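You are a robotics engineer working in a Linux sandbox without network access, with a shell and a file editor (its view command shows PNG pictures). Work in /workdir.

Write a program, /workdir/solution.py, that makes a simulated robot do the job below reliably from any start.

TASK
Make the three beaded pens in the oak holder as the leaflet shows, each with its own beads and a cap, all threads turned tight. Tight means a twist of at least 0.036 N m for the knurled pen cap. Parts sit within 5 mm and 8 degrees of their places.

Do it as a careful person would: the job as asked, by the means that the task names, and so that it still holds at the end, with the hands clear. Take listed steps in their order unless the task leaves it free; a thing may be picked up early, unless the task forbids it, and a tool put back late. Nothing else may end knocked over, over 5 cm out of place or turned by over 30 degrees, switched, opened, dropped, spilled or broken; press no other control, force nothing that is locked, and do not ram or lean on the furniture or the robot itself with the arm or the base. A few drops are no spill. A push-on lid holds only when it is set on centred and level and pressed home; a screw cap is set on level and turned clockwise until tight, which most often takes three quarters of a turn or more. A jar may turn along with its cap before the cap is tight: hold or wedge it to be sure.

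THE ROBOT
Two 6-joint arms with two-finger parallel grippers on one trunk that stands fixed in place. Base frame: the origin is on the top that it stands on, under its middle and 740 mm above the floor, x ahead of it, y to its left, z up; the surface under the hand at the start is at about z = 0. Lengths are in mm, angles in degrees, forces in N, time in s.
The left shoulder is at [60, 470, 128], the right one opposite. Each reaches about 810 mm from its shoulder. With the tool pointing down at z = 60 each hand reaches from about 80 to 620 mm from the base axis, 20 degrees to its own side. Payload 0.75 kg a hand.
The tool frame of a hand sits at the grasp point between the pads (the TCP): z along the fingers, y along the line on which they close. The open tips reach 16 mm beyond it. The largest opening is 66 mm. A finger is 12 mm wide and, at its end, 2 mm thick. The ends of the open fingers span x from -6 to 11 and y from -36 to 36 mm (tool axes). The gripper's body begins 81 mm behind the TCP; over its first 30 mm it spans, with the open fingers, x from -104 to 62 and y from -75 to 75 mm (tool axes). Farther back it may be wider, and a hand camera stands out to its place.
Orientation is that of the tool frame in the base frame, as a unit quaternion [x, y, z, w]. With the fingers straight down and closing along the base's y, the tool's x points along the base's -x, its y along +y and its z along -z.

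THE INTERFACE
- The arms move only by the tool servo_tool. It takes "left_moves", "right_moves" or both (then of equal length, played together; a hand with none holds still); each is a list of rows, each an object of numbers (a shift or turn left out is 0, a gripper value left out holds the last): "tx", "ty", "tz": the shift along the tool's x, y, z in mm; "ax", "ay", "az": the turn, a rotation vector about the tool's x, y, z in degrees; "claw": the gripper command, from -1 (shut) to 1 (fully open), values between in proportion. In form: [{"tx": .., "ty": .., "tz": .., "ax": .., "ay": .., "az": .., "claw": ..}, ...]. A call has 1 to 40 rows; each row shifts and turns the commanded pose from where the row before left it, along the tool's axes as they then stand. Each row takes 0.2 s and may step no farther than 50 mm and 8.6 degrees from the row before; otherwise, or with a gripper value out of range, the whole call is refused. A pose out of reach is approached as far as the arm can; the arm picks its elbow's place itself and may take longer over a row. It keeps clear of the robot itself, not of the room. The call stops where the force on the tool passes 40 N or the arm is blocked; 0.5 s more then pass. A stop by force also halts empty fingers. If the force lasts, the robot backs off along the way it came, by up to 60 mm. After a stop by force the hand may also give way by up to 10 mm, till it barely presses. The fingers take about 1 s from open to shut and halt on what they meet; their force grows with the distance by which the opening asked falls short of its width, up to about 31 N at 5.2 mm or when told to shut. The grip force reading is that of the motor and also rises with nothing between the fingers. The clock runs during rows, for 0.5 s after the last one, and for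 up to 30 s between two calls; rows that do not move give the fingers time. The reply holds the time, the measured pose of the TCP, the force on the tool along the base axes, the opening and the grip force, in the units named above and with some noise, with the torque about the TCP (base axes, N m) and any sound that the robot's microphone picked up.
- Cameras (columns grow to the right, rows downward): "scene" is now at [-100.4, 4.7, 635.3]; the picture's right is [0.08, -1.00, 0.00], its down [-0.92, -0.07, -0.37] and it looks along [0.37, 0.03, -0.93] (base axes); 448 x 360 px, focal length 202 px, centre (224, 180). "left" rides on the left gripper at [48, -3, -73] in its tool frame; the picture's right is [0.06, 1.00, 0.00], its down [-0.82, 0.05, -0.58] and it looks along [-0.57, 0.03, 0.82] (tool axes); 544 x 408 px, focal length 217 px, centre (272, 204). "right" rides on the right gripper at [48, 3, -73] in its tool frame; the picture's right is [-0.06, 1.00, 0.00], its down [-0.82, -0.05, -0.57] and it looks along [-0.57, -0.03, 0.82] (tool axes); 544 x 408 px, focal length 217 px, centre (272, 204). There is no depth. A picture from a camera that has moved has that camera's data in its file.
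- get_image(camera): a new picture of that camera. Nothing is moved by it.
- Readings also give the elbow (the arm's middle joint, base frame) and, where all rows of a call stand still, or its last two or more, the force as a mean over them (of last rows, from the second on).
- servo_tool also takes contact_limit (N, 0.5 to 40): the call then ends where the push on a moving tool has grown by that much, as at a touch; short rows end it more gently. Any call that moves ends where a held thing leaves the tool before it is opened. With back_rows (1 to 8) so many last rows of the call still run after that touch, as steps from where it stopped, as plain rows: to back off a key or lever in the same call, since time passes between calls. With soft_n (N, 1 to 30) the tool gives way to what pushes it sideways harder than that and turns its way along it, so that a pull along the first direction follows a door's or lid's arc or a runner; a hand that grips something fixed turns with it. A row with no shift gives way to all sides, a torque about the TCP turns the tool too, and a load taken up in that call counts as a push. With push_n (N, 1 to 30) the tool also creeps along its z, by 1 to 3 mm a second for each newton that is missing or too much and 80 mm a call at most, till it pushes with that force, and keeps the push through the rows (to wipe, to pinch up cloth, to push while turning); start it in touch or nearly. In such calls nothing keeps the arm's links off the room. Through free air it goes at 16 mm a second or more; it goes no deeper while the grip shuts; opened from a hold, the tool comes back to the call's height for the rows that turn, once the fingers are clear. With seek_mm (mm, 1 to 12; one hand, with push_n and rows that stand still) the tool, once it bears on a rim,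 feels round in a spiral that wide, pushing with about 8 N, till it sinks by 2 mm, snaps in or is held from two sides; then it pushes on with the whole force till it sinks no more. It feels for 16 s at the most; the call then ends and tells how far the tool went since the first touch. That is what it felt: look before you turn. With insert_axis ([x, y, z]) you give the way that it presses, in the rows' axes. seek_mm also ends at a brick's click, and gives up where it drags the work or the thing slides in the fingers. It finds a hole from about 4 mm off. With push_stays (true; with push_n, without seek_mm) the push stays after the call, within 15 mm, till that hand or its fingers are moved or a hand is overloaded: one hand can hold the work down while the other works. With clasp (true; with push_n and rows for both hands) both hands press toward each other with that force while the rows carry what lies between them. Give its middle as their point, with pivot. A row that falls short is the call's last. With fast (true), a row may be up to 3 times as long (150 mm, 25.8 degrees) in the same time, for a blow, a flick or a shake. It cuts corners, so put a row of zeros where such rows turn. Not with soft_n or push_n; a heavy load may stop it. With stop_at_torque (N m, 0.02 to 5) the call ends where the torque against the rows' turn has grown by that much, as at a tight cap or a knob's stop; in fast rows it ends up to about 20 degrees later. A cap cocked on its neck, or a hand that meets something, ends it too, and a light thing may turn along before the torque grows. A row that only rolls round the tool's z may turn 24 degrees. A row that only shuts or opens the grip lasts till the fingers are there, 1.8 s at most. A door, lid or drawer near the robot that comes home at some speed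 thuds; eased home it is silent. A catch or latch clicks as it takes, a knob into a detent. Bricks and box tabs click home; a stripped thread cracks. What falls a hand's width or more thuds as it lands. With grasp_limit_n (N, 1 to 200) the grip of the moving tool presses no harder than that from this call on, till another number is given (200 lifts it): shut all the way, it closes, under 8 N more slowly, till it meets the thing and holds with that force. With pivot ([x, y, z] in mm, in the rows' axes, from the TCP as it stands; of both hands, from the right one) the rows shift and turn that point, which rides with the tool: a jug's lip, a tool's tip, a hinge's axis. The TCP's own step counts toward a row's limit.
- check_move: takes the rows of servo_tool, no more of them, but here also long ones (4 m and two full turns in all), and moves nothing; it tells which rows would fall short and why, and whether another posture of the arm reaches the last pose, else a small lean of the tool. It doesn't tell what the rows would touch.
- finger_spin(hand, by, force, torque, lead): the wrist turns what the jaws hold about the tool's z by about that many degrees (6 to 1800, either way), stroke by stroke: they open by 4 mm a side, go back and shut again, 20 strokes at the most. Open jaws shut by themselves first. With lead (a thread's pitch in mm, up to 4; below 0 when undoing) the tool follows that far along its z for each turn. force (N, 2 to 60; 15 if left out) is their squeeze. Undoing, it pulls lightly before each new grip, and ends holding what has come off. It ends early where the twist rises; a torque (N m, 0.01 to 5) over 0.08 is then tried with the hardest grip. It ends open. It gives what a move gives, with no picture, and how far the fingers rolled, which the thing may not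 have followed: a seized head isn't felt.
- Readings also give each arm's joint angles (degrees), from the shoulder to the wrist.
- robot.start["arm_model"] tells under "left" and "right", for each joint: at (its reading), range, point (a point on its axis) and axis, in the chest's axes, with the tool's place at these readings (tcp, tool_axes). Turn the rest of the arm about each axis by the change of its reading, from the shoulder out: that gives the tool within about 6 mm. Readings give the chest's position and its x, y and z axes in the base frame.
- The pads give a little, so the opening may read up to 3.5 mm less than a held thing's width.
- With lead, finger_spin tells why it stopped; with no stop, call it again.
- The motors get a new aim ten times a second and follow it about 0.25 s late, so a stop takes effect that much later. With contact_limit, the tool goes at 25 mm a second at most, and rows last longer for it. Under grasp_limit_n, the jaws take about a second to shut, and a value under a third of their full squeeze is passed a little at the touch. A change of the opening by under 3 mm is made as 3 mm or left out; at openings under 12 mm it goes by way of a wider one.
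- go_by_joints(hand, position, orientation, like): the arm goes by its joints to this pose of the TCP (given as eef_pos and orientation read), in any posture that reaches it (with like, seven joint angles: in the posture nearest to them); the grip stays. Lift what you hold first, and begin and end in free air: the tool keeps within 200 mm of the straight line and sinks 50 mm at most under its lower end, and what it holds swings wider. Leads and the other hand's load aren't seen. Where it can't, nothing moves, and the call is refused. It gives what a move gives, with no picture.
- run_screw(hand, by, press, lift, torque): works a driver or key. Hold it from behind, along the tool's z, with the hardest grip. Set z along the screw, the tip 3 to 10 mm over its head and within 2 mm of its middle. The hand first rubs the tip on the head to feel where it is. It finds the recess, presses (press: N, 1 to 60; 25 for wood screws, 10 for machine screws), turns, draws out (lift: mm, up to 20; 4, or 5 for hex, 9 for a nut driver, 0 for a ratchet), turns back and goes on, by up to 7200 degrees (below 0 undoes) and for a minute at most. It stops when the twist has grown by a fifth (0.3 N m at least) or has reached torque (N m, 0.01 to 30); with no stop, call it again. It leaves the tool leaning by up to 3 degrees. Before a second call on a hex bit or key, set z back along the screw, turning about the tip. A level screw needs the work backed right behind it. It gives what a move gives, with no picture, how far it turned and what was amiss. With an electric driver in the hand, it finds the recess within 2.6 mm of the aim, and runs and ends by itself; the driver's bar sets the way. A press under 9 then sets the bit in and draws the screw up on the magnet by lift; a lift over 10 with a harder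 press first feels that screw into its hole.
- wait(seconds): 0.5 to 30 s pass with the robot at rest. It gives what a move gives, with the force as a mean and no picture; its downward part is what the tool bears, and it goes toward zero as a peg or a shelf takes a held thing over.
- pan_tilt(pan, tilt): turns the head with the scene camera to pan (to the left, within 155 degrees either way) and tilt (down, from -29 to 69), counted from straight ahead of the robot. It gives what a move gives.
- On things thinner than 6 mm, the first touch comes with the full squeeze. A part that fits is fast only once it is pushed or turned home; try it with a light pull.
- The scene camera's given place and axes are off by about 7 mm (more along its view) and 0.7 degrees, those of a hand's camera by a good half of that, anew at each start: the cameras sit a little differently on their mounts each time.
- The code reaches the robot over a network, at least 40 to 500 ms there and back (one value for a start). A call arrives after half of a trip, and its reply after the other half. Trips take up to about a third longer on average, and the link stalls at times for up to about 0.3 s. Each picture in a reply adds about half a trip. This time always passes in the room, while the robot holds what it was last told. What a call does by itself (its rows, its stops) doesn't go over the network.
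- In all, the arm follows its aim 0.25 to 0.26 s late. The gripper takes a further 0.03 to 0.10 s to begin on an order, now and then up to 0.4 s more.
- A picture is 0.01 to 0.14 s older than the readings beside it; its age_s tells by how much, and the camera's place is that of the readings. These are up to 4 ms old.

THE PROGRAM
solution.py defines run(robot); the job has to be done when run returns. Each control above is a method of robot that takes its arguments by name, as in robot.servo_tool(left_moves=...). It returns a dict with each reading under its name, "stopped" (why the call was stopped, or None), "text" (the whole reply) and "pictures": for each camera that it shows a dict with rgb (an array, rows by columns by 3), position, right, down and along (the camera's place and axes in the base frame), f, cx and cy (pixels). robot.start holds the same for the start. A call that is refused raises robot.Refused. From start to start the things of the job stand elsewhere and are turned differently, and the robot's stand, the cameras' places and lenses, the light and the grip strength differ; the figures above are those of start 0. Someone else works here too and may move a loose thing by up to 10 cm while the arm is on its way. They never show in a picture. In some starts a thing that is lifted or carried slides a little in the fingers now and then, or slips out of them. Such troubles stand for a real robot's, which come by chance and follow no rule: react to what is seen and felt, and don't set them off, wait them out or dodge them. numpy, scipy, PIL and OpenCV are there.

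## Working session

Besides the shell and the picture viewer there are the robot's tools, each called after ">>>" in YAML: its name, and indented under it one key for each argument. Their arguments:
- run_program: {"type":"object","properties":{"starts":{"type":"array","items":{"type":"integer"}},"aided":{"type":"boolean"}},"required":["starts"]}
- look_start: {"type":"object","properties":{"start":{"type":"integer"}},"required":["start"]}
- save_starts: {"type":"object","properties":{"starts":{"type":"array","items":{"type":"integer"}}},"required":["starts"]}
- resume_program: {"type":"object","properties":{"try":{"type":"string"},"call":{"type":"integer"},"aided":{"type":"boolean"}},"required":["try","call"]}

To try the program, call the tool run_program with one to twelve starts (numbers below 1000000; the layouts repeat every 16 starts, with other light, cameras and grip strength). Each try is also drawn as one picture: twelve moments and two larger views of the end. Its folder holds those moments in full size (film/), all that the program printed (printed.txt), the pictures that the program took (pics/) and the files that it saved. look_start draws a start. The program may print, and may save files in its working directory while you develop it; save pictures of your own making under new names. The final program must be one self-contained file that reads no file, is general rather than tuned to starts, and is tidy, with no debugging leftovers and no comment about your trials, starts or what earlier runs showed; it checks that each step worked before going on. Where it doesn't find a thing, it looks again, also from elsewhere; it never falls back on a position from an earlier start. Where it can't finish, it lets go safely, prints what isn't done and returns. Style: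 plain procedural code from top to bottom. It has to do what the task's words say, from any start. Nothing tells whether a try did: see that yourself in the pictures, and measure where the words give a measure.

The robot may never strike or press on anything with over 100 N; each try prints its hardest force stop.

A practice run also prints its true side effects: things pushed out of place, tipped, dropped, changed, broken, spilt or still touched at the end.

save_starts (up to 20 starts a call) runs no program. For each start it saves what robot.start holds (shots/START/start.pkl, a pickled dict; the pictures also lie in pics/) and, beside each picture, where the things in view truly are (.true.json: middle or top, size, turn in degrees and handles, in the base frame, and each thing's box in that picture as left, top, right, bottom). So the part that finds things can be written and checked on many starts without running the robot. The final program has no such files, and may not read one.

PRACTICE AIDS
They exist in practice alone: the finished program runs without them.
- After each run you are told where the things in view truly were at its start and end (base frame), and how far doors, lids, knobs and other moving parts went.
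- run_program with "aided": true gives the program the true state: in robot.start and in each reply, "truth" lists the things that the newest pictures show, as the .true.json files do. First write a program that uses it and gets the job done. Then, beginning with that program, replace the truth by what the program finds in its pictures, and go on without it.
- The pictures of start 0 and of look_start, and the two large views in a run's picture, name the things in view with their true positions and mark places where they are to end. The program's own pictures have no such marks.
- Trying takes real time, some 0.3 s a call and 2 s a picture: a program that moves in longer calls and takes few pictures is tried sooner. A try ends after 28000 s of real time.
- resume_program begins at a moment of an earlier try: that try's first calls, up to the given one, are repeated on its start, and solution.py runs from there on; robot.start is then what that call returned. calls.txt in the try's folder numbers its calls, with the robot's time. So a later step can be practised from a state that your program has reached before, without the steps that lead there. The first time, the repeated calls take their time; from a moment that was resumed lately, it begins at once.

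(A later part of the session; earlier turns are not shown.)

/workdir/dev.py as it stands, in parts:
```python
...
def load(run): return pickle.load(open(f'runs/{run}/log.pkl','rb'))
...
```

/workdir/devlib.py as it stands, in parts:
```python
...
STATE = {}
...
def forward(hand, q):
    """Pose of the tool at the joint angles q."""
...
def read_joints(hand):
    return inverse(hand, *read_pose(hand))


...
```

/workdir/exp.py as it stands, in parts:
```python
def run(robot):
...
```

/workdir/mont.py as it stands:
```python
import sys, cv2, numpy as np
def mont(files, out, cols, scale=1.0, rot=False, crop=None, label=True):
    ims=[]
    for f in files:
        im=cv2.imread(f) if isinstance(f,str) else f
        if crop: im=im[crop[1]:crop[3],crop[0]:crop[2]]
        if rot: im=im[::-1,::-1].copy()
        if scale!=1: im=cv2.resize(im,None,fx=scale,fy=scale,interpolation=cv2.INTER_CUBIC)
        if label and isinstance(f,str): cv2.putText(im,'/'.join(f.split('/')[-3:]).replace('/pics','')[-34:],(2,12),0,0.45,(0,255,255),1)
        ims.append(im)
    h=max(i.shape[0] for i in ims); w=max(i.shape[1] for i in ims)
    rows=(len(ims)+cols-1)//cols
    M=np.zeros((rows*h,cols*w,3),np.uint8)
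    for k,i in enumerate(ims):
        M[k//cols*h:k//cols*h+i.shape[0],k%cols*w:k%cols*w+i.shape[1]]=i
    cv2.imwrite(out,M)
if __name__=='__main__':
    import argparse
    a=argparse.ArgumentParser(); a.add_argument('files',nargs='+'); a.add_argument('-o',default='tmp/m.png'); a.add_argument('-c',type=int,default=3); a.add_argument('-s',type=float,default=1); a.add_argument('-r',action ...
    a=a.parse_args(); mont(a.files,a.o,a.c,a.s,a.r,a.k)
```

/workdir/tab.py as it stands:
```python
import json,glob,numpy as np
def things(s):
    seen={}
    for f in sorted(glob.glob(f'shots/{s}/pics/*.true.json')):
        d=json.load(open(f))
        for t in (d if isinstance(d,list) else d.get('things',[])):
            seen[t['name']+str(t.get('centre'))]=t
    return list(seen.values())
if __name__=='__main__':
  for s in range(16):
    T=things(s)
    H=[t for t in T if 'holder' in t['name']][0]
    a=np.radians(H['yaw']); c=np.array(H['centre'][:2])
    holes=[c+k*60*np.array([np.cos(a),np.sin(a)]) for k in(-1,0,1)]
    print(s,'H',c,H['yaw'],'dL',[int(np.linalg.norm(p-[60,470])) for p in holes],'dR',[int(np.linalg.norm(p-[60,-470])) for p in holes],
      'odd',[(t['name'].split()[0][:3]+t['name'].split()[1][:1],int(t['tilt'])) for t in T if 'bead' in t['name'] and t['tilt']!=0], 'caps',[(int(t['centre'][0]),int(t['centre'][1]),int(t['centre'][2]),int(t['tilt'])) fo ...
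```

```bash
cd /workdir; cat src/f_pick.py src/g_pens.py src/h_thread.py src/j_run.py src/dev_log.py exp.py build.py
```

```text
# ---------------------------------------------------------------- taking and putting down

WIDTHS = dict(round=16.8, cube=15.2, faceted=16.8, cap=12.9, pen=9.5)  # what the opening reads with each in the fingers
ENDS = np.array([rot_z(yaw) @ rot_y(tilt)[:, 2] for tilt in range(0, 91, 5) for yaw in np.arange(0, 360, 300 / (tilt + .5))])


def spot_at(lean, rise, side=0., ahead=0.):
    """Where a thing is in the tool's frame before the hand has come down to it."""
    return HELD + grip_axes(0, lean).T @ [ahead, side, -rise]


def least_lean(hand, target, leans):
    """The first of some leans with which the hand gets a little beyond a target."""
    beyond = target + 20 * level(outward(hand, target))
    enough = [lean for lean in leans if sum(leeway(viewpoint(hand, beyond, grip_axes(yaw, lean), HELD)) > 4 for yaw in YAWS) > 2]
    return (enough + [leans[-1]])[0]


def rise(hand, height, width=None):
    """Go straight up by a height."""
    drive(hand, upward(hand, read_joints(hand), pose(hand)[0][2] + height), width)


def check_grip(hand, shape):
    if abs(opening(hand) - WIDTHS[shape]) > 2.2:
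        raise Trouble('the %s hand does not hold a %s part' % (hand, shape))


def grasp(hand, centre, axes, shape, height):
    """Come down from just above a thing, shut the fingers on it and lift it by a height."""
    goal = viewpoint(hand, centre, axes, HELD)
    arrive(hand, goal, viewpoint(hand, centre + 20 * UP, axes, HELD) - goal + [.6, 0, 0, 0, 0, 0], 1)
    set_jaws(hand, 0)
    out('grip', shape, opening(hand))  #DEV
    check_grip(hand, shape)
    STATE[hand].update(up=pose(hand)[1].T @ UP, origin=(centre, axes, height))
    rise(hand, height)
    check_grip(hand, shape)


def let_go(hand, height):
    """Open the fingers and go up."""
    set_jaws(hand, 32)
    STATE[hand].update(load=np.zeros((0, 3)), origin=None)
    rise(hand, height)


def put_down(hand, centre, axes, height):
    """Lower the held thing from a height to a place, and let go of it."""
    above, goal = (viewpoint(hand, centre + gap * UP, axes, HELD) for gap in (height, 1))
    travel(hand, above)
    arrive(hand, goal, above - goal, 3)
    let_go(hand, height)


def lying_hole(hand, part, views):
    """The direction of the hole of a bead that shows none from above, from pictures taken aslant."""
    shape, first = SHAPES[part['kind']], heading(part['axes'][:, 1])
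    spot, ends = spot_at(-25, 28), ENDS
    if shape != 'round':
        ends = np.array([level(first + yaw) for yaw in ((0, 90) if shape == 'cube' else range(0, 180, 5))])
    for facing in (first, first + 90):
        options = [(abs(wrap(2 * (yaw - facing))) / 6 + abs(lean + 25) / 2, grip_axes(yaw, lean)) for yaw in YAWS for lean in (-25, -15, -5)]
        views = views + [look_at(hand, part['centre'], choose(hand, part['centre'], [spot], options, 66), spot, 66)]
    part = fit_part(views, part['kind'], part['centre'], 2, part['centre'][2] + np.arange(-4, 5, 2))
    return part, *find_hole(views[-2:], part['centre'], ends)


def examine(hand, kind, near):
    """A close look at what may be a part: its pose with the direction that is to point up, or None."""
    spots = [spot_at(LEAN, 32, side) for side in (-30, 30, 0)]
    axes = choose(hand, near, spots, [(abs(lean - LEAN), grip_axes(yaw, lean)) for yaw in YAWS for lean in (LEAN, 10, -10)], 66)
    tag('top ' + kind)  #DEV
    views = [look_at(hand, near, axes, spot, 66) for spot in spots]
    part = fit_part(views, kind, near, 8, near[2] + np.array([-4, 0, 4]))
    up, contrast = find_hole(views, part['centre'], ENDS[ENDS[:, 2] > .5])
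    out('examine', kind, part['centre'], 'clear', part['clear'], 'colour', part['colour'], up, contrast, part['axes'][:, 2], err(kind, part['centre']))  #DEV
    if part['clear'] < .62 or part['colour'] < .75 or kind == 'cap' and contrast > .6:
        return None
    if kind == 'cap':
        up = part['axes'][:, 2]
    elif contrast > .3 and up[2] > (.94 if SHAPES[kind] == 'round' else .8):
        up = UP
        part = fit_part(views, kind, part['centre'], 1, part['centre'][2] + np.array([-1, 1]), [axes for axes in RESTING[SHAPES[kind]] if axes[2, 2] > .9])
    elif contrast < .3:
        tag('side ' + kind)  #DEV
        part, up, contrast = lying_hole(hand, part, views)
        out('lying', part['centre'], part['clear'], up, contrast, err(kind, part['centre']))  #DEV
        if contrast < .15:
            return None
    return dict(part, up=up, view=views[-1])


def crowding(part, yaw):
    """How much of the ground that the fingers sweep is taken by a board's rim or its pins."""
    image = part['view']['image']
    swept = grid(np.arange(-7, 8), np.r_[-19:-11, 12:20], [-5]) @ rot_z(yaw).T + part['centre']
    pins = ramp(cv2.morphologyEx(image.max(2), cv2.MORPH_TOPHAT, np.ones((7, 7))), .1, .25)
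    rim = ramp(np.ptp(image, axis=2), .1, .2) * (part['centre'][2] < 12)
    return min(sample(pins + rim, project(part['view'], swept)).mean() * 100, 8)


def grip_yaws(part):
    """The yaws of the hand with which the fingers get a good hold of a part."""
    shape, first = SHAPES[part['kind']], heading(part['axes'][:, 1]) + 90
    if shape in ('faceted', 'cap') and part['up'][2] < .5:
        return heading(part['up']) + np.arange(0, 360, 90 if shape == 'faceted' else 180)
    return first + np.arange(0, 360, dict(cube=90, faceted=60).get(shape, 10))


def pick(hand, part, grips):
    """Take a part with the best of some (drawback, yaw, lean) grips. Returns that grip."""
    centre = part['centre']
    unnote_parts(centre, 14)
    options = [(drawback + crowding(part, yaw), grip_axes(yaw, lean)) for drawback, yaw, lean in grips]
    axes = choose(hand, centre, [HELD, HELD + [-8, 0, 25]], options, 32)
    grip = next(grip for grip, option in zip(grips, options) if option[1] is axes)
    tag('hover ' + part['kind'])  #DEV
    again = fit_part([look_at(hand, centre, axes, spot_at(grip[2], 25), 32)], part['kind'], centre, 3, [centre[2]], [part['axes']])
    out('hover', again['centre'] - centre, again['clear'], again['colour'], 'grip', np.array(grip))  #DEV
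    grasp(hand, again['centre'], axes, SHAPES[part['kind']], 30)
    STATE[hand]['load'] = HELD + CORNERS['cube']
    return grip


def placing(hand, centre, lean):
    """Axes with which the hand can put a part down at a place."""
    return choose(hand, centre, [HELD, spot_at(lean, 30)], [(0, grip_axes(yaw, lean)) for yaw in YAWS], 32)


def stand_up(hand, part):
    """Take a lying part across its axis, and put it on the felt with the hand tipped over. Returns its new place."""
    up, place = part['up'], free_place(hand)
    tilt = np.degrees(np.arccos(up[2]))
    swings = {heading(-up): tilt, heading(up): 180 - tilt if tilt > 80 and part['kind'] != 'cap' else -tilt}
    after = {(yaw, lean): np.clip(lean - swing, -44, 38) for yaw, swing in swings.items() for lean in (38, 29, 10, -10, -30, -42)}
    rest = {(yaw, lean): abs(lean - after[yaw, lean] - swings[yaw]) for yaw, lean in after}
    try:
        _, yaw, lean = pick(hand, part, [(rest[grip] / 3 + abs(grip[1] - LEAN) / 10, *grip) for grip in rest if rest[grip] < 18])
    except NoWay:
        return move_aside(hand, part)
    put_down(hand, place + UP, placing(hand, place, after[yaw, lean]), 30)
    return place


def move_aside(hand, part):
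    """Bring a part, as it lies, to where the hand has more room. Returns its new place."""
    place = free_place(hand)
    _, _, lean = pick(hand, part, [(abs(lean - 10) / 10, yaw, lean) for yaw in grip_yaws(part) for lean in (29, 10, -10, -30)])
    put_down(hand, place, placing(hand, place, lean), 30)
    return place


def fetch(kind, target):
    """Take a bead or cap upright, in a grip with which it can be brought to a target. Returns the hand."""
    while STATE['parts'][kind]:
        near = STATE['parts'][kind].pop(0)
        hand = use(nearer(near))
        lean = least_lean(hand, target, (LEAN, 36, 42))
        for attempt in range(5):
            part = examine(hand, kind, near)
            if part is None:
                break
            if part['up'][2] < .99:
                near = stand_up(hand, part)
                continue
            try:
                pick(hand, part, [(0, yaw, lean) for yaw in grip_yaws(part)])
                return hand
            except NoWay:
                near = move_aside(hand, part)
    raise Trouble('no %s part was found' % kind)


# ---------------------------------------------------------------- the pens

def rod_spots(lean):
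    """Three spots of the tool's frame at which the camera sees a rod's tip past the fingers, from directions that cross."""
    eye = grip_axes(0, lean) @ (MOUNT['left'][0] - HELD)
    return [spot_at(lean, 24, 42 * level(way)[1], eye[0] + 42 * level(way)[0]) for way in (-55, 0, 55)]


def find_rod(views, near, span):
    """The place of a rod's tip near a given one, and how well it shows: as a bright disc, with two edges below it."""
    layers = [np.dstack([changes(view['image'], .7), cv2.GaussianBlur(np.log(view['image'].min(2) + .2), (0, 0), .7)]) for view in views]
    ring = rings([(1, 0)], 12)
    for step, count, heights in ((.4, span / .4, [-3, -1.5, 0, 1.5, 3]), (.1, 4, [-.8, -.4, 0, .4, .8])):
        steps = np.arange(-count, count + .1) * step
        tips = near + grid(steps, steps, heights)
        scores = np.zeros((3, len(tips)))
        for view, layer in zip(views, layers):
            def around(offsets):
                return sample(layer, project(view, tips)[:, None] + project(view, near + offsets) - project(view, near))

            def strength(offsets, normals):
                return np.sqrt(edge_strength(around(offsets), unit(project(view, near + normals) - project(view, near))).clip(0, .16) / .1)

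            across, shaft = unit(np.cross(UP, near - view['place'])), -np.arange(4, 22, 2)[:, None] * UP
            scores[0] += np.sqrt(strength(shaft + 1.5 * across, across) * strength(shaft - 1.5 * across, across)).mean(1)
            scores[1] += strength(1.6 * ring, ring).mean(1)
            scores[2] += np.tanh(around(1.1 * ring)[..., 3].mean(1) - around(2.4 * ring)[..., 3].mean(1))
        best = scores.sum(0).argmax()
        near = tips[best]
    out('   rod terms', scores[:, best] / len(views))  #DEV
    return near, scores[:, best].sum() / len(views)


def look_at_pen(hand, colour, near, axes, lean):
    """The place of the tip of an upright pen, or None."""
    tag('pen ' + colour)  #DEV
    tip, score = find_rod([look_at(hand, near, axes, spot, 32) for spot in rod_spots(lean)], near, 7)
    out('look at pen', colour, tip - near, score, err(colour + ' pen', tip - 69 * UP))  #DEV
    return tip if score > 1.2 else None


def fetch_pen(colour):
    """Draw a pen out of its block. Returns the hand and its lean."""
    if colour not in STATE['pens']:
        raise Trouble('the %s pen was not found' % colour)
    near, name = STATE['pens'].pop(colour), colour + ' pen'
    hand = use(nearer(near))
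    lean = least_lean(hand, socket(colour) + 170 * UP, (12, 20, 29))
    axes = choose(hand, near + PEN_GRIP * UP, [HELD] + [spot + spot_at(lean, 69) - HELD for spot in rod_spots(lean)], [(0, grip_axes(yaw, lean)) for yaw in YAWS], 32, [name])
    tip = look_at_pen(hand, colour, near + 151 * UP, axes, lean)
    if tip is None:
        raise Trouble('the %s pen is not where it was' % colour)
    centre = tip - 69 * UP
    travel(hand, viewpoint(hand, centre, axes, spot_at(lean, 88)), 32)
    del STATE['blocks'][name]
    drive(hand, straight(hand, read_joints(hand), viewpoint(hand, centre, axes, spot_at(lean, 20)), 20))
    grasp(hand, centre, axes, 'pen', 60)
    STATE[hand]['load'] = HELD + np.linspace(-PEN_FOOT, 30, 6)[:, None] * STATE[hand]['up']
    return hand, lean


def insert_pen(colour):
    """Bring a pen into its hole of the holder."""
    hand, lean = fetch_pen(colour)
    find_holder(hand)
    lowest = (HOLDER_TOP + PEN_FOOT - 24) * UP
    spots = [HELD, spot_at(lean, 50), spot_at(lean, 80)]
    STATE[hand]['load'], load = np.zeros((0, 3)), STATE[hand]['load']
    axes = choose(hand, socket(colour) + lowest, spots, [(0, grip_axes(yaw, lean)) for yaw in YAWS], 32)
    STATE[hand]['load'] = load
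    tag('over ' + colour)  #DEV
    travel(hand, viewpoint(hand, socket(colour) + lowest, axes, spots[1]))
    look(hand)  #DEV
    check_grip(hand, 'pen')
    start, goal = (viewpoint(hand, socket(colour) + lowest, axes, spot_at(lean, height)) for height in (46, 32))
    arrive(hand, goal, start - goal + [.6, 0, 0, 0, 0, 0], 1)
    for height in (18, 0):
        goal = viewpoint(hand, socket(colour) + lowest, axes, spot_at(lean, height))
        drive(hand, straight(hand, read_joints(hand), goal, 6))
        out('insert', pose(hand)[0] - true_pose(hand, goal)[0])  #DEV
        if pose(hand)[0][2] > true_pose(hand, goal)[0][2] + 5:
            raise Trouble('the %s pen does not go into its hole' % colour)
    let_go(hand, 80)


def pen_is_in(colour):
    """Look whether a pen stands in its hole of the holder."""
    hand, tip = use(STATE['busy'] or nearer(STATE['holder'])), socket(colour) + ROD_TIP * UP
    axes = choose(hand, tip, rod_spots(LEAN), [(0, grip_axes(yaw, LEAN)) for yaw in YAWS], 32)
    if look_at_pen(hand, colour, tip, axes, LEAN) is None:
        return False
    STATE['done'][colour] = []
    note_holder(STATE['holder'])
    return True


# ---------------------------------------------------------------- threading

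RUN_UP = np.array([1.5, -2, -1.5, 1.5, 1.5, 1.5])


def in_hand(hand, kind, views):
    """The centre of the held part in the tool's frame."""
    centres = []
    for view in views:
        place, axes = view['tool']
        near = place + axes @ HELD
        part = fit_part([view], kind, near, 5, [near[2]])
        up, contrast = find_hole([view], part['centre'], ENDS[ENDS[:, 2] > .7])
        centres.append((part['centre'] - place) @ axes)
        out('in hand', centres[-1], part['clear'], part['colour'], up, contrast)  #DEV
    return np.mean(centres, 0)


def dip(hand, height):
    """Go down to a height by the shoulder alone, in short steps. Tells whether nothing was in the way."""
    start, top = STATE[hand]['aim'], pose(hand)[0][2]
    lever = norm((pose(hand)[0] - SHOULDER[hand])[:2])
    eased = start + FRICTION * np.sign(RUN_UP) * [.7, 0, .7, .7, .7, .7]
    for depth in np.arange(8, 34, 4):
        follow(hand, [eased + [0, np.degrees((depth - back) / lever), 0, 0, 0, 0] for back in (4, 2, 0)])
        out('   dip', depth, top - pose(hand)[0][2], pose(hand)[0])  #DEV
        if pose(hand)[0][2] < height:
            return True
        if depth - (top - pose(hand)[0][2]) > 6:
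            break
    return False


def bring_onto_rod(hand, kind, colour, depth):
    """Bring the held part down on the rod of a pen, by a depth."""
    up = STATE[hand]['up']
    lean, tip = heading([-up[2], up[0]]), socket(colour) + ROD_TIP * UP
    options = [(0, grip_axes(yaw, lean)) for yaw in YAWS]
    for attempt in range(6):
        axes = choose(hand, tip, [spot_at(lean, -5), spot_at(lean, 30, 0, -10)] + rod_spots(lean), options, 32, [colour + ' pen'])
        tag('rod %s %s' % (colour, kind))  #DEV
        views = [look_at(hand, tip, axes, spot) for spot in rod_spots(lean)]
        check_grip(hand, SHAPES[kind])
        centre = in_hand(hand, kind, views)
        tip, score = find_rod(views, socket(colour) + ROD_TIP * UP, 5)
        out('rod', tip - socket(colour), score, 'yaw', heading(axes[:, 0]), 'lean', lean)  #DEV
        if score < 1.1:
            find_holder(hand)
            tip = socket(colour) + ROD_TIP * UP
            continue
        goal = viewpoint(hand, tip + 15 * UP, axes, centre)
        arrive(hand, goal, RUN_UP, .4)
        if dip(hand, true_pose(hand, goal)[0][2] - 7 - depth):
            return
        tag('miss')  #DEV
        look(hand)  #DEV
        rise(hand, 16)
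    raise Trouble('the %s part does not go onto the rod' % kind)


def thread_bead(colour, kind):
    """Put a bead on the rod of a pen."""
    hand = fetch(kind, socket(colour) + 165 * UP)
    bring_onto_rod(hand, kind, colour, 9)
    tag('on ' + kind)  #DEV
    look(hand)  #DEV
    let_go(hand, 28)


def bead_is_on(colour, kind):
    """Look whether a bead is the top one on the rod of a pen."""
    hand, tip = use(STATE['busy'] or nearer(STATE['holder'])), socket(colour) + ROD_TIP * UP
    spot = spot_at(LEAN, 24)
    view = look_at(hand, tip, choose(hand, tip, [spot], [(0, grip_axes(yaw, LEAN)) for yaw in YAWS], 32), spot, 32)
    centre = socket(colour) + (COLLAR + 16 * len(STATE['done'][colour]) + 8) * UP
    part = fit_part([view], kind, centre, 4, [centre[2]], [axes for axes in RESTING[SHAPES[kind]] if axes[2, 2] > .9])
    out('THREADED', kind, part['clear'], part['colour'], part['centre'] - centre, err(kind, centre))  #DEV
    if part['clear'] < .62 or part['colour'] < .75:
        return False
    STATE['done'][colour].append(kind)
    return True


# ---------------------------------------------------------------- the job

def free_hands():
    """Put back what the hands hold, open them and go up."""
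    for hand in HANDS:
        try:
            if STATE[hand]['origin'] and opening(hand) > 5:
                rise(hand, 30)
                put_down(hand, *STATE[hand]['origin'])
        except Trouble as trouble:
            print(trouble)
        if opening(hand) < 25:
            let_go(hand, 30)


def persist(act, check, *names):
    """Do a step until a look shows that it has worked."""
    for attempt in range(6):
        try:
            if attempt:
                survey()
            act(*names)
        except Trouble as trouble:
            print(trouble)
            out('TROUBLE', trouble)  #DEV
        try:
            free_hands()
            if check(*names):
                return
        except Trouble as trouble:
            print(trouble)
            out('TROUBLE in check', trouble)  #DEV
    raise Trouble('gave up after six tries')


import pickle
np.set_printoptions(precision=2, suppress=True, linewidth=250)
LOG = []
def out(*a):
    print('%6.1f' % STATE['reply']['time_s'], *[round(float(x), 2) if isinstance(x, (float, np.floating)) else x for x in a], file=open('out.txt', 'a'))
def slim(r): return {k: v for k, v in r.items() if k not in ('pictures', 'truth', 'arm_model', 'text')}
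def log_move(hand, aims, last):
    r = STATE['reply']
    if last: LOG.append(dict(kind='move', h=hand, aim=aims[-1], r=slim(r)))
    extra = [l for l in r['text'].split('\n') if not l.startswith(('time_s', 'left_', 'right_', 'chest', 'head')) and 'joints allow' not in l and not l.startswith(('hardest', 'stops so'))]
    if extra: out('   text:', ' | '.join(extra)[:300])
def log_drive(hand, path, way):
    LOG[-1].update(path=np.array(path[-6:]), way=way, sag=STATE[hand]['sag'], q=read_joints(hand))
def log_pic(camera, reply):
    import sys, copy
    f = sys._getframe(2); names = []
    while f and len(names) < 4: names.append(f.f_code.co_name); f = f.f_back
    LOG.append(dict(kind='pic', h=camera, pic=reply['pictures'][camera], truth=reply.get('truth'), tag=STATE.get('tag', ''), by=[n for n in names if n != 'look'], r=slim(STATE['reply']),
                    arm=copy.deepcopy(STATE.get(camera)), holder=STATE.get('holder')))
    if reply.get('truth') is not None:
        STATE['truth'] = reply['truth']
def tag(t): STATE['tag'] = t
def truth(name):
    return [t for t in STATE.get('truth', []) if name in t['name']]
def tshow(name):
    return [(t['name'], t['centre'], t['yaw'], t['tilt']) for t in truth(name)]
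def mine(p):
    if 'H' not in STATE:
        STATE['H'] = [t for e in LOG if e['kind'] == 'pic' and e['tag'] == 'cal' for t in e['truth'] if 'holder' in t['name']][-1]; STATE['h0'] = STATE['holder']
    t = STATE['H']; h = STATE['h0']
    return np.r_[h[:2], 0] + rot_z(wrap(h[2] - t['yaw'])) @ (np.array(p) - [*t['centre'][:2], 0])
def err(name, p):
    T = [t for t in STATE.get('truth') or [] if (t['name'].startswith(name) and (name.endswith('pen') or t['name'].endswith('bead'))) or (name == 'cap' and t['name'].endswith('cap'))]
    if not T: return '-'
    t = min(T, key=lambda t: norm(mine(t['centre']) - p))
    return 'err', p - mine(t['centre']), t['tilt']
def save():
    for e in LOG:
        if e['kind'] == 'pic' and 'rgb' in e['pic']:
            e['pic'] = dict(e['pic']); e['png'] = cv2.imencode('.png', e['pic'].pop('rgb'))[1].tobytes()
    pickle.dump(LOG, open('log.pkl', 'wb'))


def run(robot):
    begin(robot); tag('cal')
    calibrate(); mine([0,0,0])
    survey()
    for colour in DESIGN:
        persist(insert_pen, pen_is_in, colour)
    for layer in range(3):
        for colour in DESIGN:
            persist(thread_bead, bead_is_on, colour, DESIGN[colour][layer])
    park(STATE['busy'])
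import sys,re,glob
# build.py final | build.py dev [exp.py]
mode=sys.argv[1]
src=''.join(open(f).read() for f in sorted(glob.glob('src/[a-z]_*.py')))
if mode=='final':
    src='\n'.join(l for l in src.split('\n') if not l.rstrip().endswith('#DEV'))
    open('solution.py','w').write(src.rstrip()+'\n')
else:
    src+=open('src/dev_log.py').read()
    open('devlib.py','w').write(src)
    if len(sys.argv)>2: src+=open(sys.argv[2]).read()
    src+='''

run_ = run
def run(robot):
    import time; t0 = time.time(); c0 = time.process_time()
    try: run_(robot)
    except Exception:
        import traceback; out(traceback.format_exc()); print(traceback.format_exc()[-600:])
    finally:
        out('real', time.time() - t0, 'cpu', time.process_time() - c0, 'pics', sum(e['kind'] == 'pic' for e in LOG), 'moves', sum(e['kind'] == 'move' for e in LOG)); save()
'''
    open('solution.py','w').write(src)
compile(open('solution.py').read(),'solution.py','exec')
```

```bash
cd /workdir; cat mock.py; cat dev.py; cat v.py
```

```text
"""kinematic stand-in for catching slips of the pen: calibration is skipped"""
import pickle, numpy as np, importlib, sys
from scipy.spatial.transform import Rotation as Ro
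from tab import things
class Robot:
    def __init__(s,L,n):
        s.L=L; s.start=pickle.load(open(f'shots/{n}/start.pkl','rb')); s.r=dict(s.start); s.T=things(n); s.P={}
        for h in L.HANDS: s.P[h]=[np.array(s.r[h+'_eef_pos']),Ro.from_quat(s.r[h+'_orientation']).as_matrix()]
    def read(s,h):
        L=s.L; a=L.inverse(h,*s.P[h]); a=a-np.array([0,-.2,-.4,0,-.2,0])+[0,np.sin(np.radians(a[1]+11)),0,0,0,0]
        s.q[h]=np.clip(s.q.get(h,a),a-L.FRICTION,a+L.FRICTION); return L.forward(h,s.q[h])
    q={}
    def rep(s):
        for h in s.L.HANDS:
            p,R=s.read(h); s.r[h+'_eef_pos']=p; s.r[h+'_orientation']=Ro.from_matrix(R).as_quat()
        return dict(s.r,text='time_s')
    def go_by_joints(s,hand,position,orientation,like=None): s.P[hand]=[np.array(position),Ro.from_quat(orientation).as_matrix()]; return s.rep()
    def pan_tilt(s,**k): return s.rep()
    def servo_tool(s,**k):
        for h in s.L.HANDS:
            for w in k.get(h+'_moves',[]):
                t=np.array([w['tx'],w['ty'],w['tz']]); a=np.array([w['ax'],w['ay'],w['az']]); assert np.linalg.norm(t)<=50 and (np.linalg.norm(a)<=8.6 or np.abs(np.r_[t,a[:2]]).max()<1e-5),w
                s.P[h]=[s.P[h][0]+s.P[h][1]@t,s.P[h][1]@s.L.turn(a)]; s.r['time_s']+=.2; s.read(h)
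                if 'claw' in w: s.r[h+'_opening']=33*(w['claw']+1)
        return s.rep()
    def get_image(s,camera):
        p=dict(s.start['pictures'][camera])
        if camera!='scene':
            P,R=s.read(camera); m=s.L.MOUNT[camera]; A=R@m[1]; p.update(position=P+R@m[0],right=A[:,0],down=A[:,1],along=A[:,2])
        return dict(pictures={camera:p},truth=s.T)
import os
SHOW=os.environ.get('SHOW','tight,TROUBLE').split(',')
def go(n):
    import solution as L; importlib.reload(L); r=Robot(L,n); H=[t for t in r.T if 'holder' in t['name']][0]
    def adjust(views,holder):
        for h in L.HANDS: L.STATE[h].update(white=np.float32([200,200,200]),spread=np.zeros(3))
        return np.array([*H['centre'][:2],H['yaw']]),.4,100
    def T(kind): return [t for t in r.T if (t['name'].startswith(kind) and t['name'].endswith('bead')) or (kind=='cap' and t['name'].endswith('cap'))]
    pens={t['name'].split()[0]:np.array([*t['centre'][:2],0.]) for t in r.T if t['name'].endswith('pen blank')}
    for k,c in enumerate(L.DESIGN): pens.setdefault(c,np.array([380.,200+60*k,0]))
    def find_pen(views,c,places): return (pens[c] if len(places)>9999 else places.mean(0)),1.
    def note_parts(views):
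        L.STATE['parts']={k:[np.array(t['centre'],float) for t in T(k)] or [np.array([300.,-250,16])] for k in L.SHAPES}
        L.STATE['parts']['cap']=[np.array(t['centre'],float) for t in T('cap')]+[np.array([250.,250+40*k,16]) for k in range(3)]
        L.STATE['felt']=np.c_[L.FIELD[::4,::4].reshape(-1,3),np.ones(116*240)]
        for k,P in L.STATE['parts'].items():
            for p in P[:3]: L.note_part(p)
    def examine(hand,kind,near,orig=L.examine):
        part=orig(hand,kind,near); t=[t for t in T(kind) if L.norm(t['centre']-near)<3]
        if t:
            t=t[0]; part['axes']=L.rot_z(t['yaw'])
            if t['tilt'] not in (0,180) and not t.get('up'):
                t['up']=1; part['up']=L.rot_z(t['yaw']-90*(kind!='cap'))@L.rot_y(min(t['tilt'],180-t['tilt']))[:,2]; L.lying_hole(hand,part,[])
        return part
    L.find_pen=find_pen; L.note_parts=note_parts; L.examine=examine; L.fit_holder=lambda v,h:(L.STATE['holder'],60); L.spot_holder=lambda v,n,s,y:(np.array([*H['centre'][:2],H['yaw']]),1)
    L.fit_part=lambda views,kind,near,*a:dict(kind=kind,centre=near,axes=np.eye(3),clear=1,colour=1); L.find_hole=lambda *a:(L.UP,.5); L.find_rod=lambda v,n,s:(n,2)
    L.check_grip=lambda *a:0; L.likeness=lambda im,k:np.ones(im.shape[:2],np.float32); L.log_pic=lambda *a:0; L.mine=lambda p:p; L.crowding=lambda *a:0
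    L.adjust=adjust; L.save=lambda:0; L.out=lambda *a:print(*a) if str(a[0]).startswith(tuple(SHOW)) else 0
    L.run(r); print(n,'time',round(r.r['time_s']),{k:len(v) for k,v in L.STATE['done'].items()}); return L
if __name__=='__main__':
    for n in sys.argv[1:]: go(int(n))
import pickle, cv2, numpy as np, glob
from mont import mont
np.set_printoptions(precision=2,suppress=True,linewidth=220)
def load(run): return pickle.load(open(f'runs/{run}/log.pkl','rb'))
def rgb(e): return e['pic']['rgb'] if 'rgb' in e['pic'] else cv2.imdecode(np.frombuffer(e['png'],np.uint8),1)
def pics(run,tag=None,h=None): return [e for e in load(run) if e['kind']=='pic' and (tag is None or e['tag'].startswith(tag)) and (h is None or e['h']==h)]
def bgr(e,g=1.): return (255*(rgb(e)/255.)**g).astype(np.uint8)[...,::-1].copy()
def runs(n): return sorted([p.split('/')[1] for p in glob.glob(f'runs/{n:03d}_*/log.pkl')],key=lambda s:int(s.split('start')[1]))
def view_of(L,e,cal=True):
    """L = devlib module"""
    L.STATE['reply']=e['r']
    if e['h']!='scene': L.STATE[e['h']]=dict(e['arm'])
    v=L.as_view(e['h'],dict(e['pic'],rgb=rgb(e)))
    if e['h']=='scene': return dict(v,image=v['image']/L.whitest([v['image']]),free=L.unhidden(v))
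    if not cal: return v
    v=L.placed(v)
    return dict(v,image=v['image']/L.STATE[e['h']]['white'],free=L.unhidden(v))
import sys
from dev import *
import argparse
a=argparse.ArgumentParser(); a.add_argument('run'); a.add_argument('-t',nargs='*'); a.add_argument('-H'); a.add_argument('-c',type=int,default=3); a.add_argument('-s',type=float,default=1); a.add_argument('-k',type=int,nargs=4); a.add_argument('-i',type=int,nargs='*'); a.add_argument('-g',type=float,default=1.); a.add_argument('-n',type=int,nargs=2)
a=a.parse_args()
P=[(i,e) for i,e in enumerate(pics(a.run)) if (not a.t or any(e['tag'].startswith(t) for t in a.t)) and (not a.H or e['h']==a.H) and (not a.i or i in a.i)]
if a.n: P=P[a.n[0]:a.n[1]]
ims=[]
for i,e in P:
    im=bgr(e,a.g)
    if e['h']!='scene': im=im[::-1,::-1].copy()
    if a.k: im=im[a.k[1]:a.k[3],a.k[0]:a.k[2]]
    im=cv2.resize(im,None,fx=a.s,fy=a.s,interpolation=cv2.INTER_CUBIC)
    cv2.putText(im,f"{i} {e['h'][0]} {e['tag']}",(2,12),0,.45,(0,255,255)); ims.append(im)
mont(ims,'tmp/m.png',a.c)
```

```bash
cd /workdir
grep -n "arrive" runs/026_start13/out.txt | cut -c1-90 | tr '\n' ';' | cut -c1-3500; echo; grep -n "arrive" runs/026_start0/out.txt | cut -c1-90 | tr '\n' ';' | cut -c1-2500
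```

```text
20: 204.8 arrive 5 [0.62 0.54 0.14];23: 220.8 arrive 2 [-0.65 -0.69  0.13];64: 428.9 arrive 4 [-0.17 -0.77 -0.52];67: 448.7 arrive 4 [ 0.31 -0.09  0.25];74: 473.3 arrive 1 [-0.23 -0.61  0.47];77: 488.1 arrive 3 [-0.2  -0.41  0.59];84: 533.5 arrive 4 [-0.31 -0.74  0.42];86: 545.3 arrive 2 [ 1.65 -0.2  -0.93];89: 569.1 arrive 4 [ 0.41 -0.16  1.25];96: 602.1 arrive 9 [ 0.43  1.16 -1.39];104: 643.2 arrive 1 [0.17 0.58 1.08];106: 654.0 arrive 1 [-0.19  2.7   0.9 ];109: 672.3 arrive 1 [0.5  0.22 0.67];116: 709.9 arrive 9 [ 0.1  -0.02  0.16];123: 739.5 arrive 2 [-0.62  0.46 -0.18];130: 772.8 arrive 9 [ 0.05 -2.04 -2.12];138: 827.0 arrive 5 [ 0.01 -0.6  -0.8 ];140: 835.8 arrive 1 [0.48 0.4  0.17];144: 867.2 arrive 2 [0.13 0.69 0.48];146: 878.5 arrive 1 [ 1.78 -0.75 -0.09];149: 899.0 arrive 3 [-0.22 -0.35 -0.45];156: 931.4 arrive 9 [-1.57 -1.45  0.28];164: 961.3 arrive 9 [ 1.42  0.62 -0.83];172: 990.8 arrive 9 [1.63 0.9  2.65];180:1021.3 arrive 9 [-1.37 -0.84 -1.51];187:1056.9 arrive 5 [-0.57  0.07 -0.46];194:1091.4 arrive 9 [ 0.26 -0.39  0.79];202:1118.5 arrive 1 [0.15 0.3  0.67];209:1156.3 arrive 9 [ 1.76 -0.13 -1.42];216:1185.4 arrive 1 [-0.81 -0.   -0.26];223:1222.4 arrive 9 [ 0.97 -0.29  1.98];230:1249.8 arrive 2 [-0.41  0.33 -0.62];237:1283.6 arrive 9 [-0.26 -1.03  0.47];244:1322.5 arrive 2 [ 0.19  0.49 -0.06];251:1353.3 arrive 9 [1.42 0.81 0.18];260:1384.3 arrive 9 [ 2.78 -0.66  0.42];268:1413.5 arrive 9 [-1.07 -0.54 -0.13];

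20: 220.5 arrive 2 [ 0.52  0.57 -0.48];23: 242.9 arrive 4 [-0.56  0.26  0.61];30: 272.4 arrive 1 [-0.15 -0.31  0.23];33: 296.7 arrive 1 [-0.87 -0.48  0.68];40: 328.8 arrive 1 [ 0.68  0.37 -0.36];43: 362.5 arrive 3 [-0.26  0.33 -0.85];50: 404.3 arrive 1 [-0.34  0.31 -0.24];57: 428.9 arrive 5 [-0.03  0.16 -0.96];64: 461.6 arrive 1 [0.11 0.73 0.43];71: 484.8 arrive 2 [-0.28 -0.01 -0.62];78: 510.7 arrive 1 [ 0.16  0.53 -1.09];85: 535.9 arrive 6 [ 0.13 -0.31 -0.11];92: 564.4 arrive 2 [-0.56 -0.21  0.48];99: 588.5 arrive 5 [-0.21  0.07 -0.25];106: 615.5 arrive 1 [-0.56  0.35  0.09];113: 649.0 arrive 9 [ 0.18 -0.03 -0.55];120: 677.9 arrive 2 [-0.19  0.63  0.01];127: 693.2 arrive 1 [-0.16 -0.26 -0.47];134: 726.9 arrive 2 [ 0.18  0.51 -0.38];141: 752.8 arrive 3 [0.24 0.05 0.07];148: 781.2 arrive 2 [0.06 0.32 0.04];155: 800.2 arrive 3 [-0.16  0.3  -0.49];163: 829.2 arrive 2 [0.43 0.76 1.12];170: 858.7 arrive 2 [-0.27 -0.26  0.37];
```

```bash
cd /workdir; python build.py dev exp.py; cat > t10.py <<'EOF'
import sys
from dev import *
import devlib as L
log=load(sys.argv[1]); t0,t1=float(sys.argv[2]),float(sys.argv[3])
for e in log:
    if e['kind']=='move' and t0<=e['r']['time_s']<=t1:
        h=e['h']; L.STATE['reply']=e['r']; q=L.read_joints(h)
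        print('%.1f'%e['r']['time_s'],h[0],'aim',e['aim'],'aim-q',e['aim']-q,'p',L.forward(h,q)[0],'F',np.round(e['r'][h+'_ft_force'],0), 'D' if 'path' in e else '')
EOF
grep -n "arrive 9" runs/026_start13/out.txt | head
```

```text
96: 602.1 arrive 9 [ 0.43  1.16 -1.39]
116: 709.9 arrive 9 [ 0.1  -0.02  0.16]
130: 772.8 arrive 9 [ 0.05 -2.04 -2.12]
156: 931.4 arrive 9 [-1.57 -1.45  0.28]
164: 961.3 arrive 9 [ 1.42  0.62 -0.83]
172: 990.8 arrive 9 [1.63 0.9  2.65]
180:1021.3 arrive 9 [-1.37 -0.84 -1.51]
194:1091.4 arrive 9 [ 0.26 -0.39  0.79]
209:1156.3 arrive 9 [ 1.76 -0.13 -1.42]
223:1222.4 arrive 9 [ 0.97 -0.29  1.98]
```

```bash
cd /workdir; python t10.py 026_start13 912 940; echo; python t10.py 026_start13 1365 1392; echo;  python t10.py 026_start0 630 655
```

```text
912.7 r aim [  66.53   26.52   63.99  -14.7    61.15 -147.26] aim-q [-0.46 -1.74 -0.6   0.03 -0.    0.01] p [328.7  48.7 174.9] F [ 6. 14.  2.] D
915.5 r aim [  68.48   37.61   48.4   -14.89   66.81 -147.27] aim-q [-0.42 -0.6  -0.11 -0.2  -0.16 -0.32] p [327.   92.1 170.5] F [-0.  2.  5.] 
917.5 r aim [  68.49   38.03   48.19  -14.95   66.8  -147.11] aim-q [-0.59 -0.66 -0.2   0.1   0.07 -0.76] p [326.6  93.9 166.8] F [-1.  2.  4.] 
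919.5 r aim [  68.41   38.03   48.13  -14.81   66.92 -147.32] aim-q [-0.43 -0.58 -0.32  0.16  0.14 -0.58] p [328.7  92.5 167.2] F [-2.  0.  2.] 
921.5 r aim [  68.44   38.06   48.04  -14.71   67.01 -147.34] aim-q [-0.45 -0.81 -0.29 -0.1  -0.08 -0.61] p [327.   92.7 164.2] F [-3. -6.  0.] 
923.4 r aim [  68.46   37.89   47.98  -14.85   66.9  -147.38] aim-q [-0.32 -1.03  0.47 -0.34 -0.23 -0.12] p [328.6  94.3 169.2] F [-2. -3.  2.] 
925.4 r aim [  68.58   37.67   48.52  -15.08   66.75 -146.94] aim-q [-0.62 -1.11  0.39  0.05 -0.23 -0.51] p [325.8  94.3 167.3] F [-2. -2.  2.] 
927.4 r aim [  68.32   37.58   48.65  -14.75   66.74 -147.25] aim-q [-0.55 -0.4  -0.79  0.1   0.4  -0.86] p [327.2  91.2 167.8] F [0. 3. 5.] 
929.4 r aim [  68.36   38.12   48.11  -14.67   67.28 -147.59] aim-q [-0.41 -0.89 -0.19 -0.22  0.21 -0.34] p [327.9  92.5 162.9] F [-0.  3.  4.] 
931.4 r aim [  68.49   37.82   48.08  -14.96   67.18 -147.17] aim-q [-0.61 -0.21 -1.33  0.22  0.72 -0.94] p [325.8  91.6 167.4] F [-0.  3.  4.] 
932.7 r aim [  68.67   38.56   47.79  -14.85   67.29 -146.96] aim-q [-0.39 -0.12 -1.22  0.42  0.75 -0.61] p [327.   92.5 163.1] F [ -6. -15.  -0.] 
934.2 r aim [  68.67   38.93   47.79  -14.85   67.29 -146.96] aim-q [-0.4  -0.16 -0.55  0.29  0.58 -0.44] p [327.1  94.2 162.9] F [-2. -3.  4.] 
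935.8 r aim [  68.9    38.36   43.95  -14.65   70.1  -147.92] aim-q [-0.14 -1.36  0.03  0.2  -0.17 -0.3 ] p [328.   94.8 180.3] F [ -7. -18.  -5.] D
937.3 r aim [  73.6    35.97   47.59  -16.73   69.31 -142.3 ] aim-q [ 0.21 -2.76  0.6  -0.24 -0.31  0.45] p [287.2 105.6 172.8] F [ 6. 22.  4.] D
939.5 r aim [  70.96   27.05   63.3   -16.49   62.39 -142.44] aim-q [-0.56 -2.21 -0.14 -0.03 -0.11 -0.02] p [292.4  66.9 172. ] F [ 5. 17.  2.] D

1365.0 r aim [ 41.91  40.21  39.78  21.29  77.   132.83] aim-q [-0.52 -1.69  0.24  0.27 -0.09 -0.29] p [465.2  -4.8 182.5] F [9. 8. 5.] D
1368.0 r aim [ 46.18  39.07  45.85  20.12  72.1  135.64] aim-q [-0.54 -1.15 -0.1  -0.06  0.28 -0.24] p [432.6  21.2 164.6] F [-6. -6. -0.] 
1369.9 r aim [ 46.16  39.16  45.33  20.    72.55 135.82] aim-q [-0.4  -1.21  0.54 -0.09 -0.12 -0.42] p [434.2  20.5 169.3] F [1. 2. 5.] 
1372.1 r aim [ 46.28  39.11  45.87  19.97  72.24 135.67] aim-q [-0.74 -1.3   0.37  0.17  0.28 -0.64] p [431.4  23.1 164.9] F [-4. -3.  2.] 
1374.3 r aim [ 45.98  39.03  45.76  20.19  72.56 135.45] aim-q [-0.52 -1.19 -0.51 -0.06  0.05 -0.27] p [431.9  17.9 161.8] F [-10. -11.  -2.] 
1376.3 r aim [ 46.15  39.12  45.22  20.    72.39 135.76] aim-q [-0.52 -1.03  0.08  0.03 -0.15 -0.38] p [433.1  20.5 169.4] F [-3. -2.  1.] 
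1378.3 r aim [ 46.18  39.27  45.44  20.07  72.2  135.7 ] aim-q [-0.37 -0.3  -1.06 -0.16  0.56  0.01] p [433.1  19.2 168.2] F [2. 3. 4.] 
1380.3 r aim [ 46.31  39.81  44.9   19.9   72.74 136.05] aim-q [-0.57 -1.57  0.75  0.07 -0.26 -0.7 ] p [432.8  23.1 162. ] F [-4. -5.  1.] 
1382.3 r aim [ 46.14  39.27  45.44  20.09  72.2  135.51] aim-q [-0.44 -1.6   1.05  0.08 -0.52 -0.59] p [435.   21.4 166.5] F [-0.  0.  4.] 
1384.3 r aim [ 46.24  38.78  45.98  20.13  71.84 135.49] aim-q [-0.13 -1.35  0.14 -0.3   0.27  0.07] p [435.7  20.2 166.9] F [1. 2. 4.] 
1385.7 r aim [ 46.43  39.52  45.69  20.23  71.95 135.7 ] aim-q [ 0.03 -1.02 -0.25  0.14  0.17  0.27] p [435.8  19.2 161.2] F [-10. -11.  -2.] 
1387.1 r aim [ 46.43  39.89  45.69  20.23  71.95 135.7 ] aim-q [-0.02 -1.39  1.04  0.1  -0.33  0.03] p [436.7  21.4 161.1] F [-12. -13.  -0.] 
1388.7 r aim [ 46.19  40.55  40.22  19.87  75.68 137.09] aim-q [-0.23 -2.1   1.18  0.28 -0.57 -0.21] p [438.7  22.4 177.1] F [-13. -15.  -5.] D
1390.3 r aim [ 50.35  24.73  67.14  15.66  60.34 147.68] aim-q [ 0.19 -3.11  1.23 -0.27 -0.55  0.59] p [393.9   5.  171.7] F [11. 12.  2.] D

631.7 r aim [ 55.99  14.34  86.93  21.91  58.59 127.71] aim-q [-0.29 -0.48  0.16 -0.04 -0.42 -0.02] p [282.9 -20.6 165.9] F [0. 1. 4.] 
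633.9 r aim [ 55.83  14.41  86.99  21.92  58.61 127.73] aim-q [-0.17 -0.69  0.25 -0.22 -0.43 -0.04] p [284.8 -21.2 163.9] F [-0.  1.  4.] 
636.0 r aim [ 55.87  14.3   87.04  21.83  58.61 127.72] aim-q [-0.37 -0.43  0.14  0.16 -0.48 -0.18] p [283.3 -21.9 165.5] F [1. 1. 4.] 
638.2 r aim [ 55.8   14.38  87.01  21.98  58.58 127.65] aim-q [-0.13 -0.64  0.36 -0.05 -0.56  0.02] p [285.5 -21.6 164.9] F [0. 2. 3.] 
640.4 r aim [ 55.88  14.32  87.11  21.95  58.53 127.71] aim-q [-0.17 -0.38 -0.16 -0.13 -0.3   0.18] p [283.6 -22.6 164.2] F [0. 2. 4.] 
642.6 r aim [ 55.9   14.41  86.9   21.89  58.64 127.82] aim-q [-0.18 -0.54  0.11 -0.36 -0.4   0.16] p [283.8 -20.9 165. ] F [0. 1. 3.] 
644.8 r aim [ 55.91  14.38  86.92  21.74  58.64 127.87] aim-q [-0.37 -0.52  0.2   0.11 -0.52 -0.26] p [283.4 -21.3 165. ] F [-1.  1.  3.] 
646.9 r aim [ 55.82  14.38  86.98  21.91  58.58 127.68] aim-q [-0.18 -0.54  0.23 -0.09 -0.53 -0.02] p [284.8 -21.7 165.1] F [-1.  2.  3.] 
649.0 r aim [ 55.87  14.36  87.03  21.89  58.55 127.7 ] aim-q [-0.19 -0.62  0.22 -0.11 -0.56 -0.03] p [284.3 -21.6 164.3] F [0. 1. 3.] 
650.6 r aim [ 56.05  15.28  86.73  21.99  58.66 127.91] aim-q [ 0.02 -0.32 -0.4  -0.18 -0.02  0.43] p [284.6 -21.3 157.5] F [-1. -0.  2.] 
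652.1 r aim [ 56.05  15.73  86.73  21.99  58.66 127.91] aim-q [ 0.   -0.26 -0.4  -0.08  0.03  0.36] p [284.9 -21.1 154. ] F [-0.  2.  4.] 
653.7 r aim [ 56.05  16.19  86.73  21.99  58.66 127.91] aim-q [ 0.05 -0.44 -0.43 -0.18 -0.05  0.52] p [284.9 -21.2 148.3] F [-0.  1.  2.] 
```

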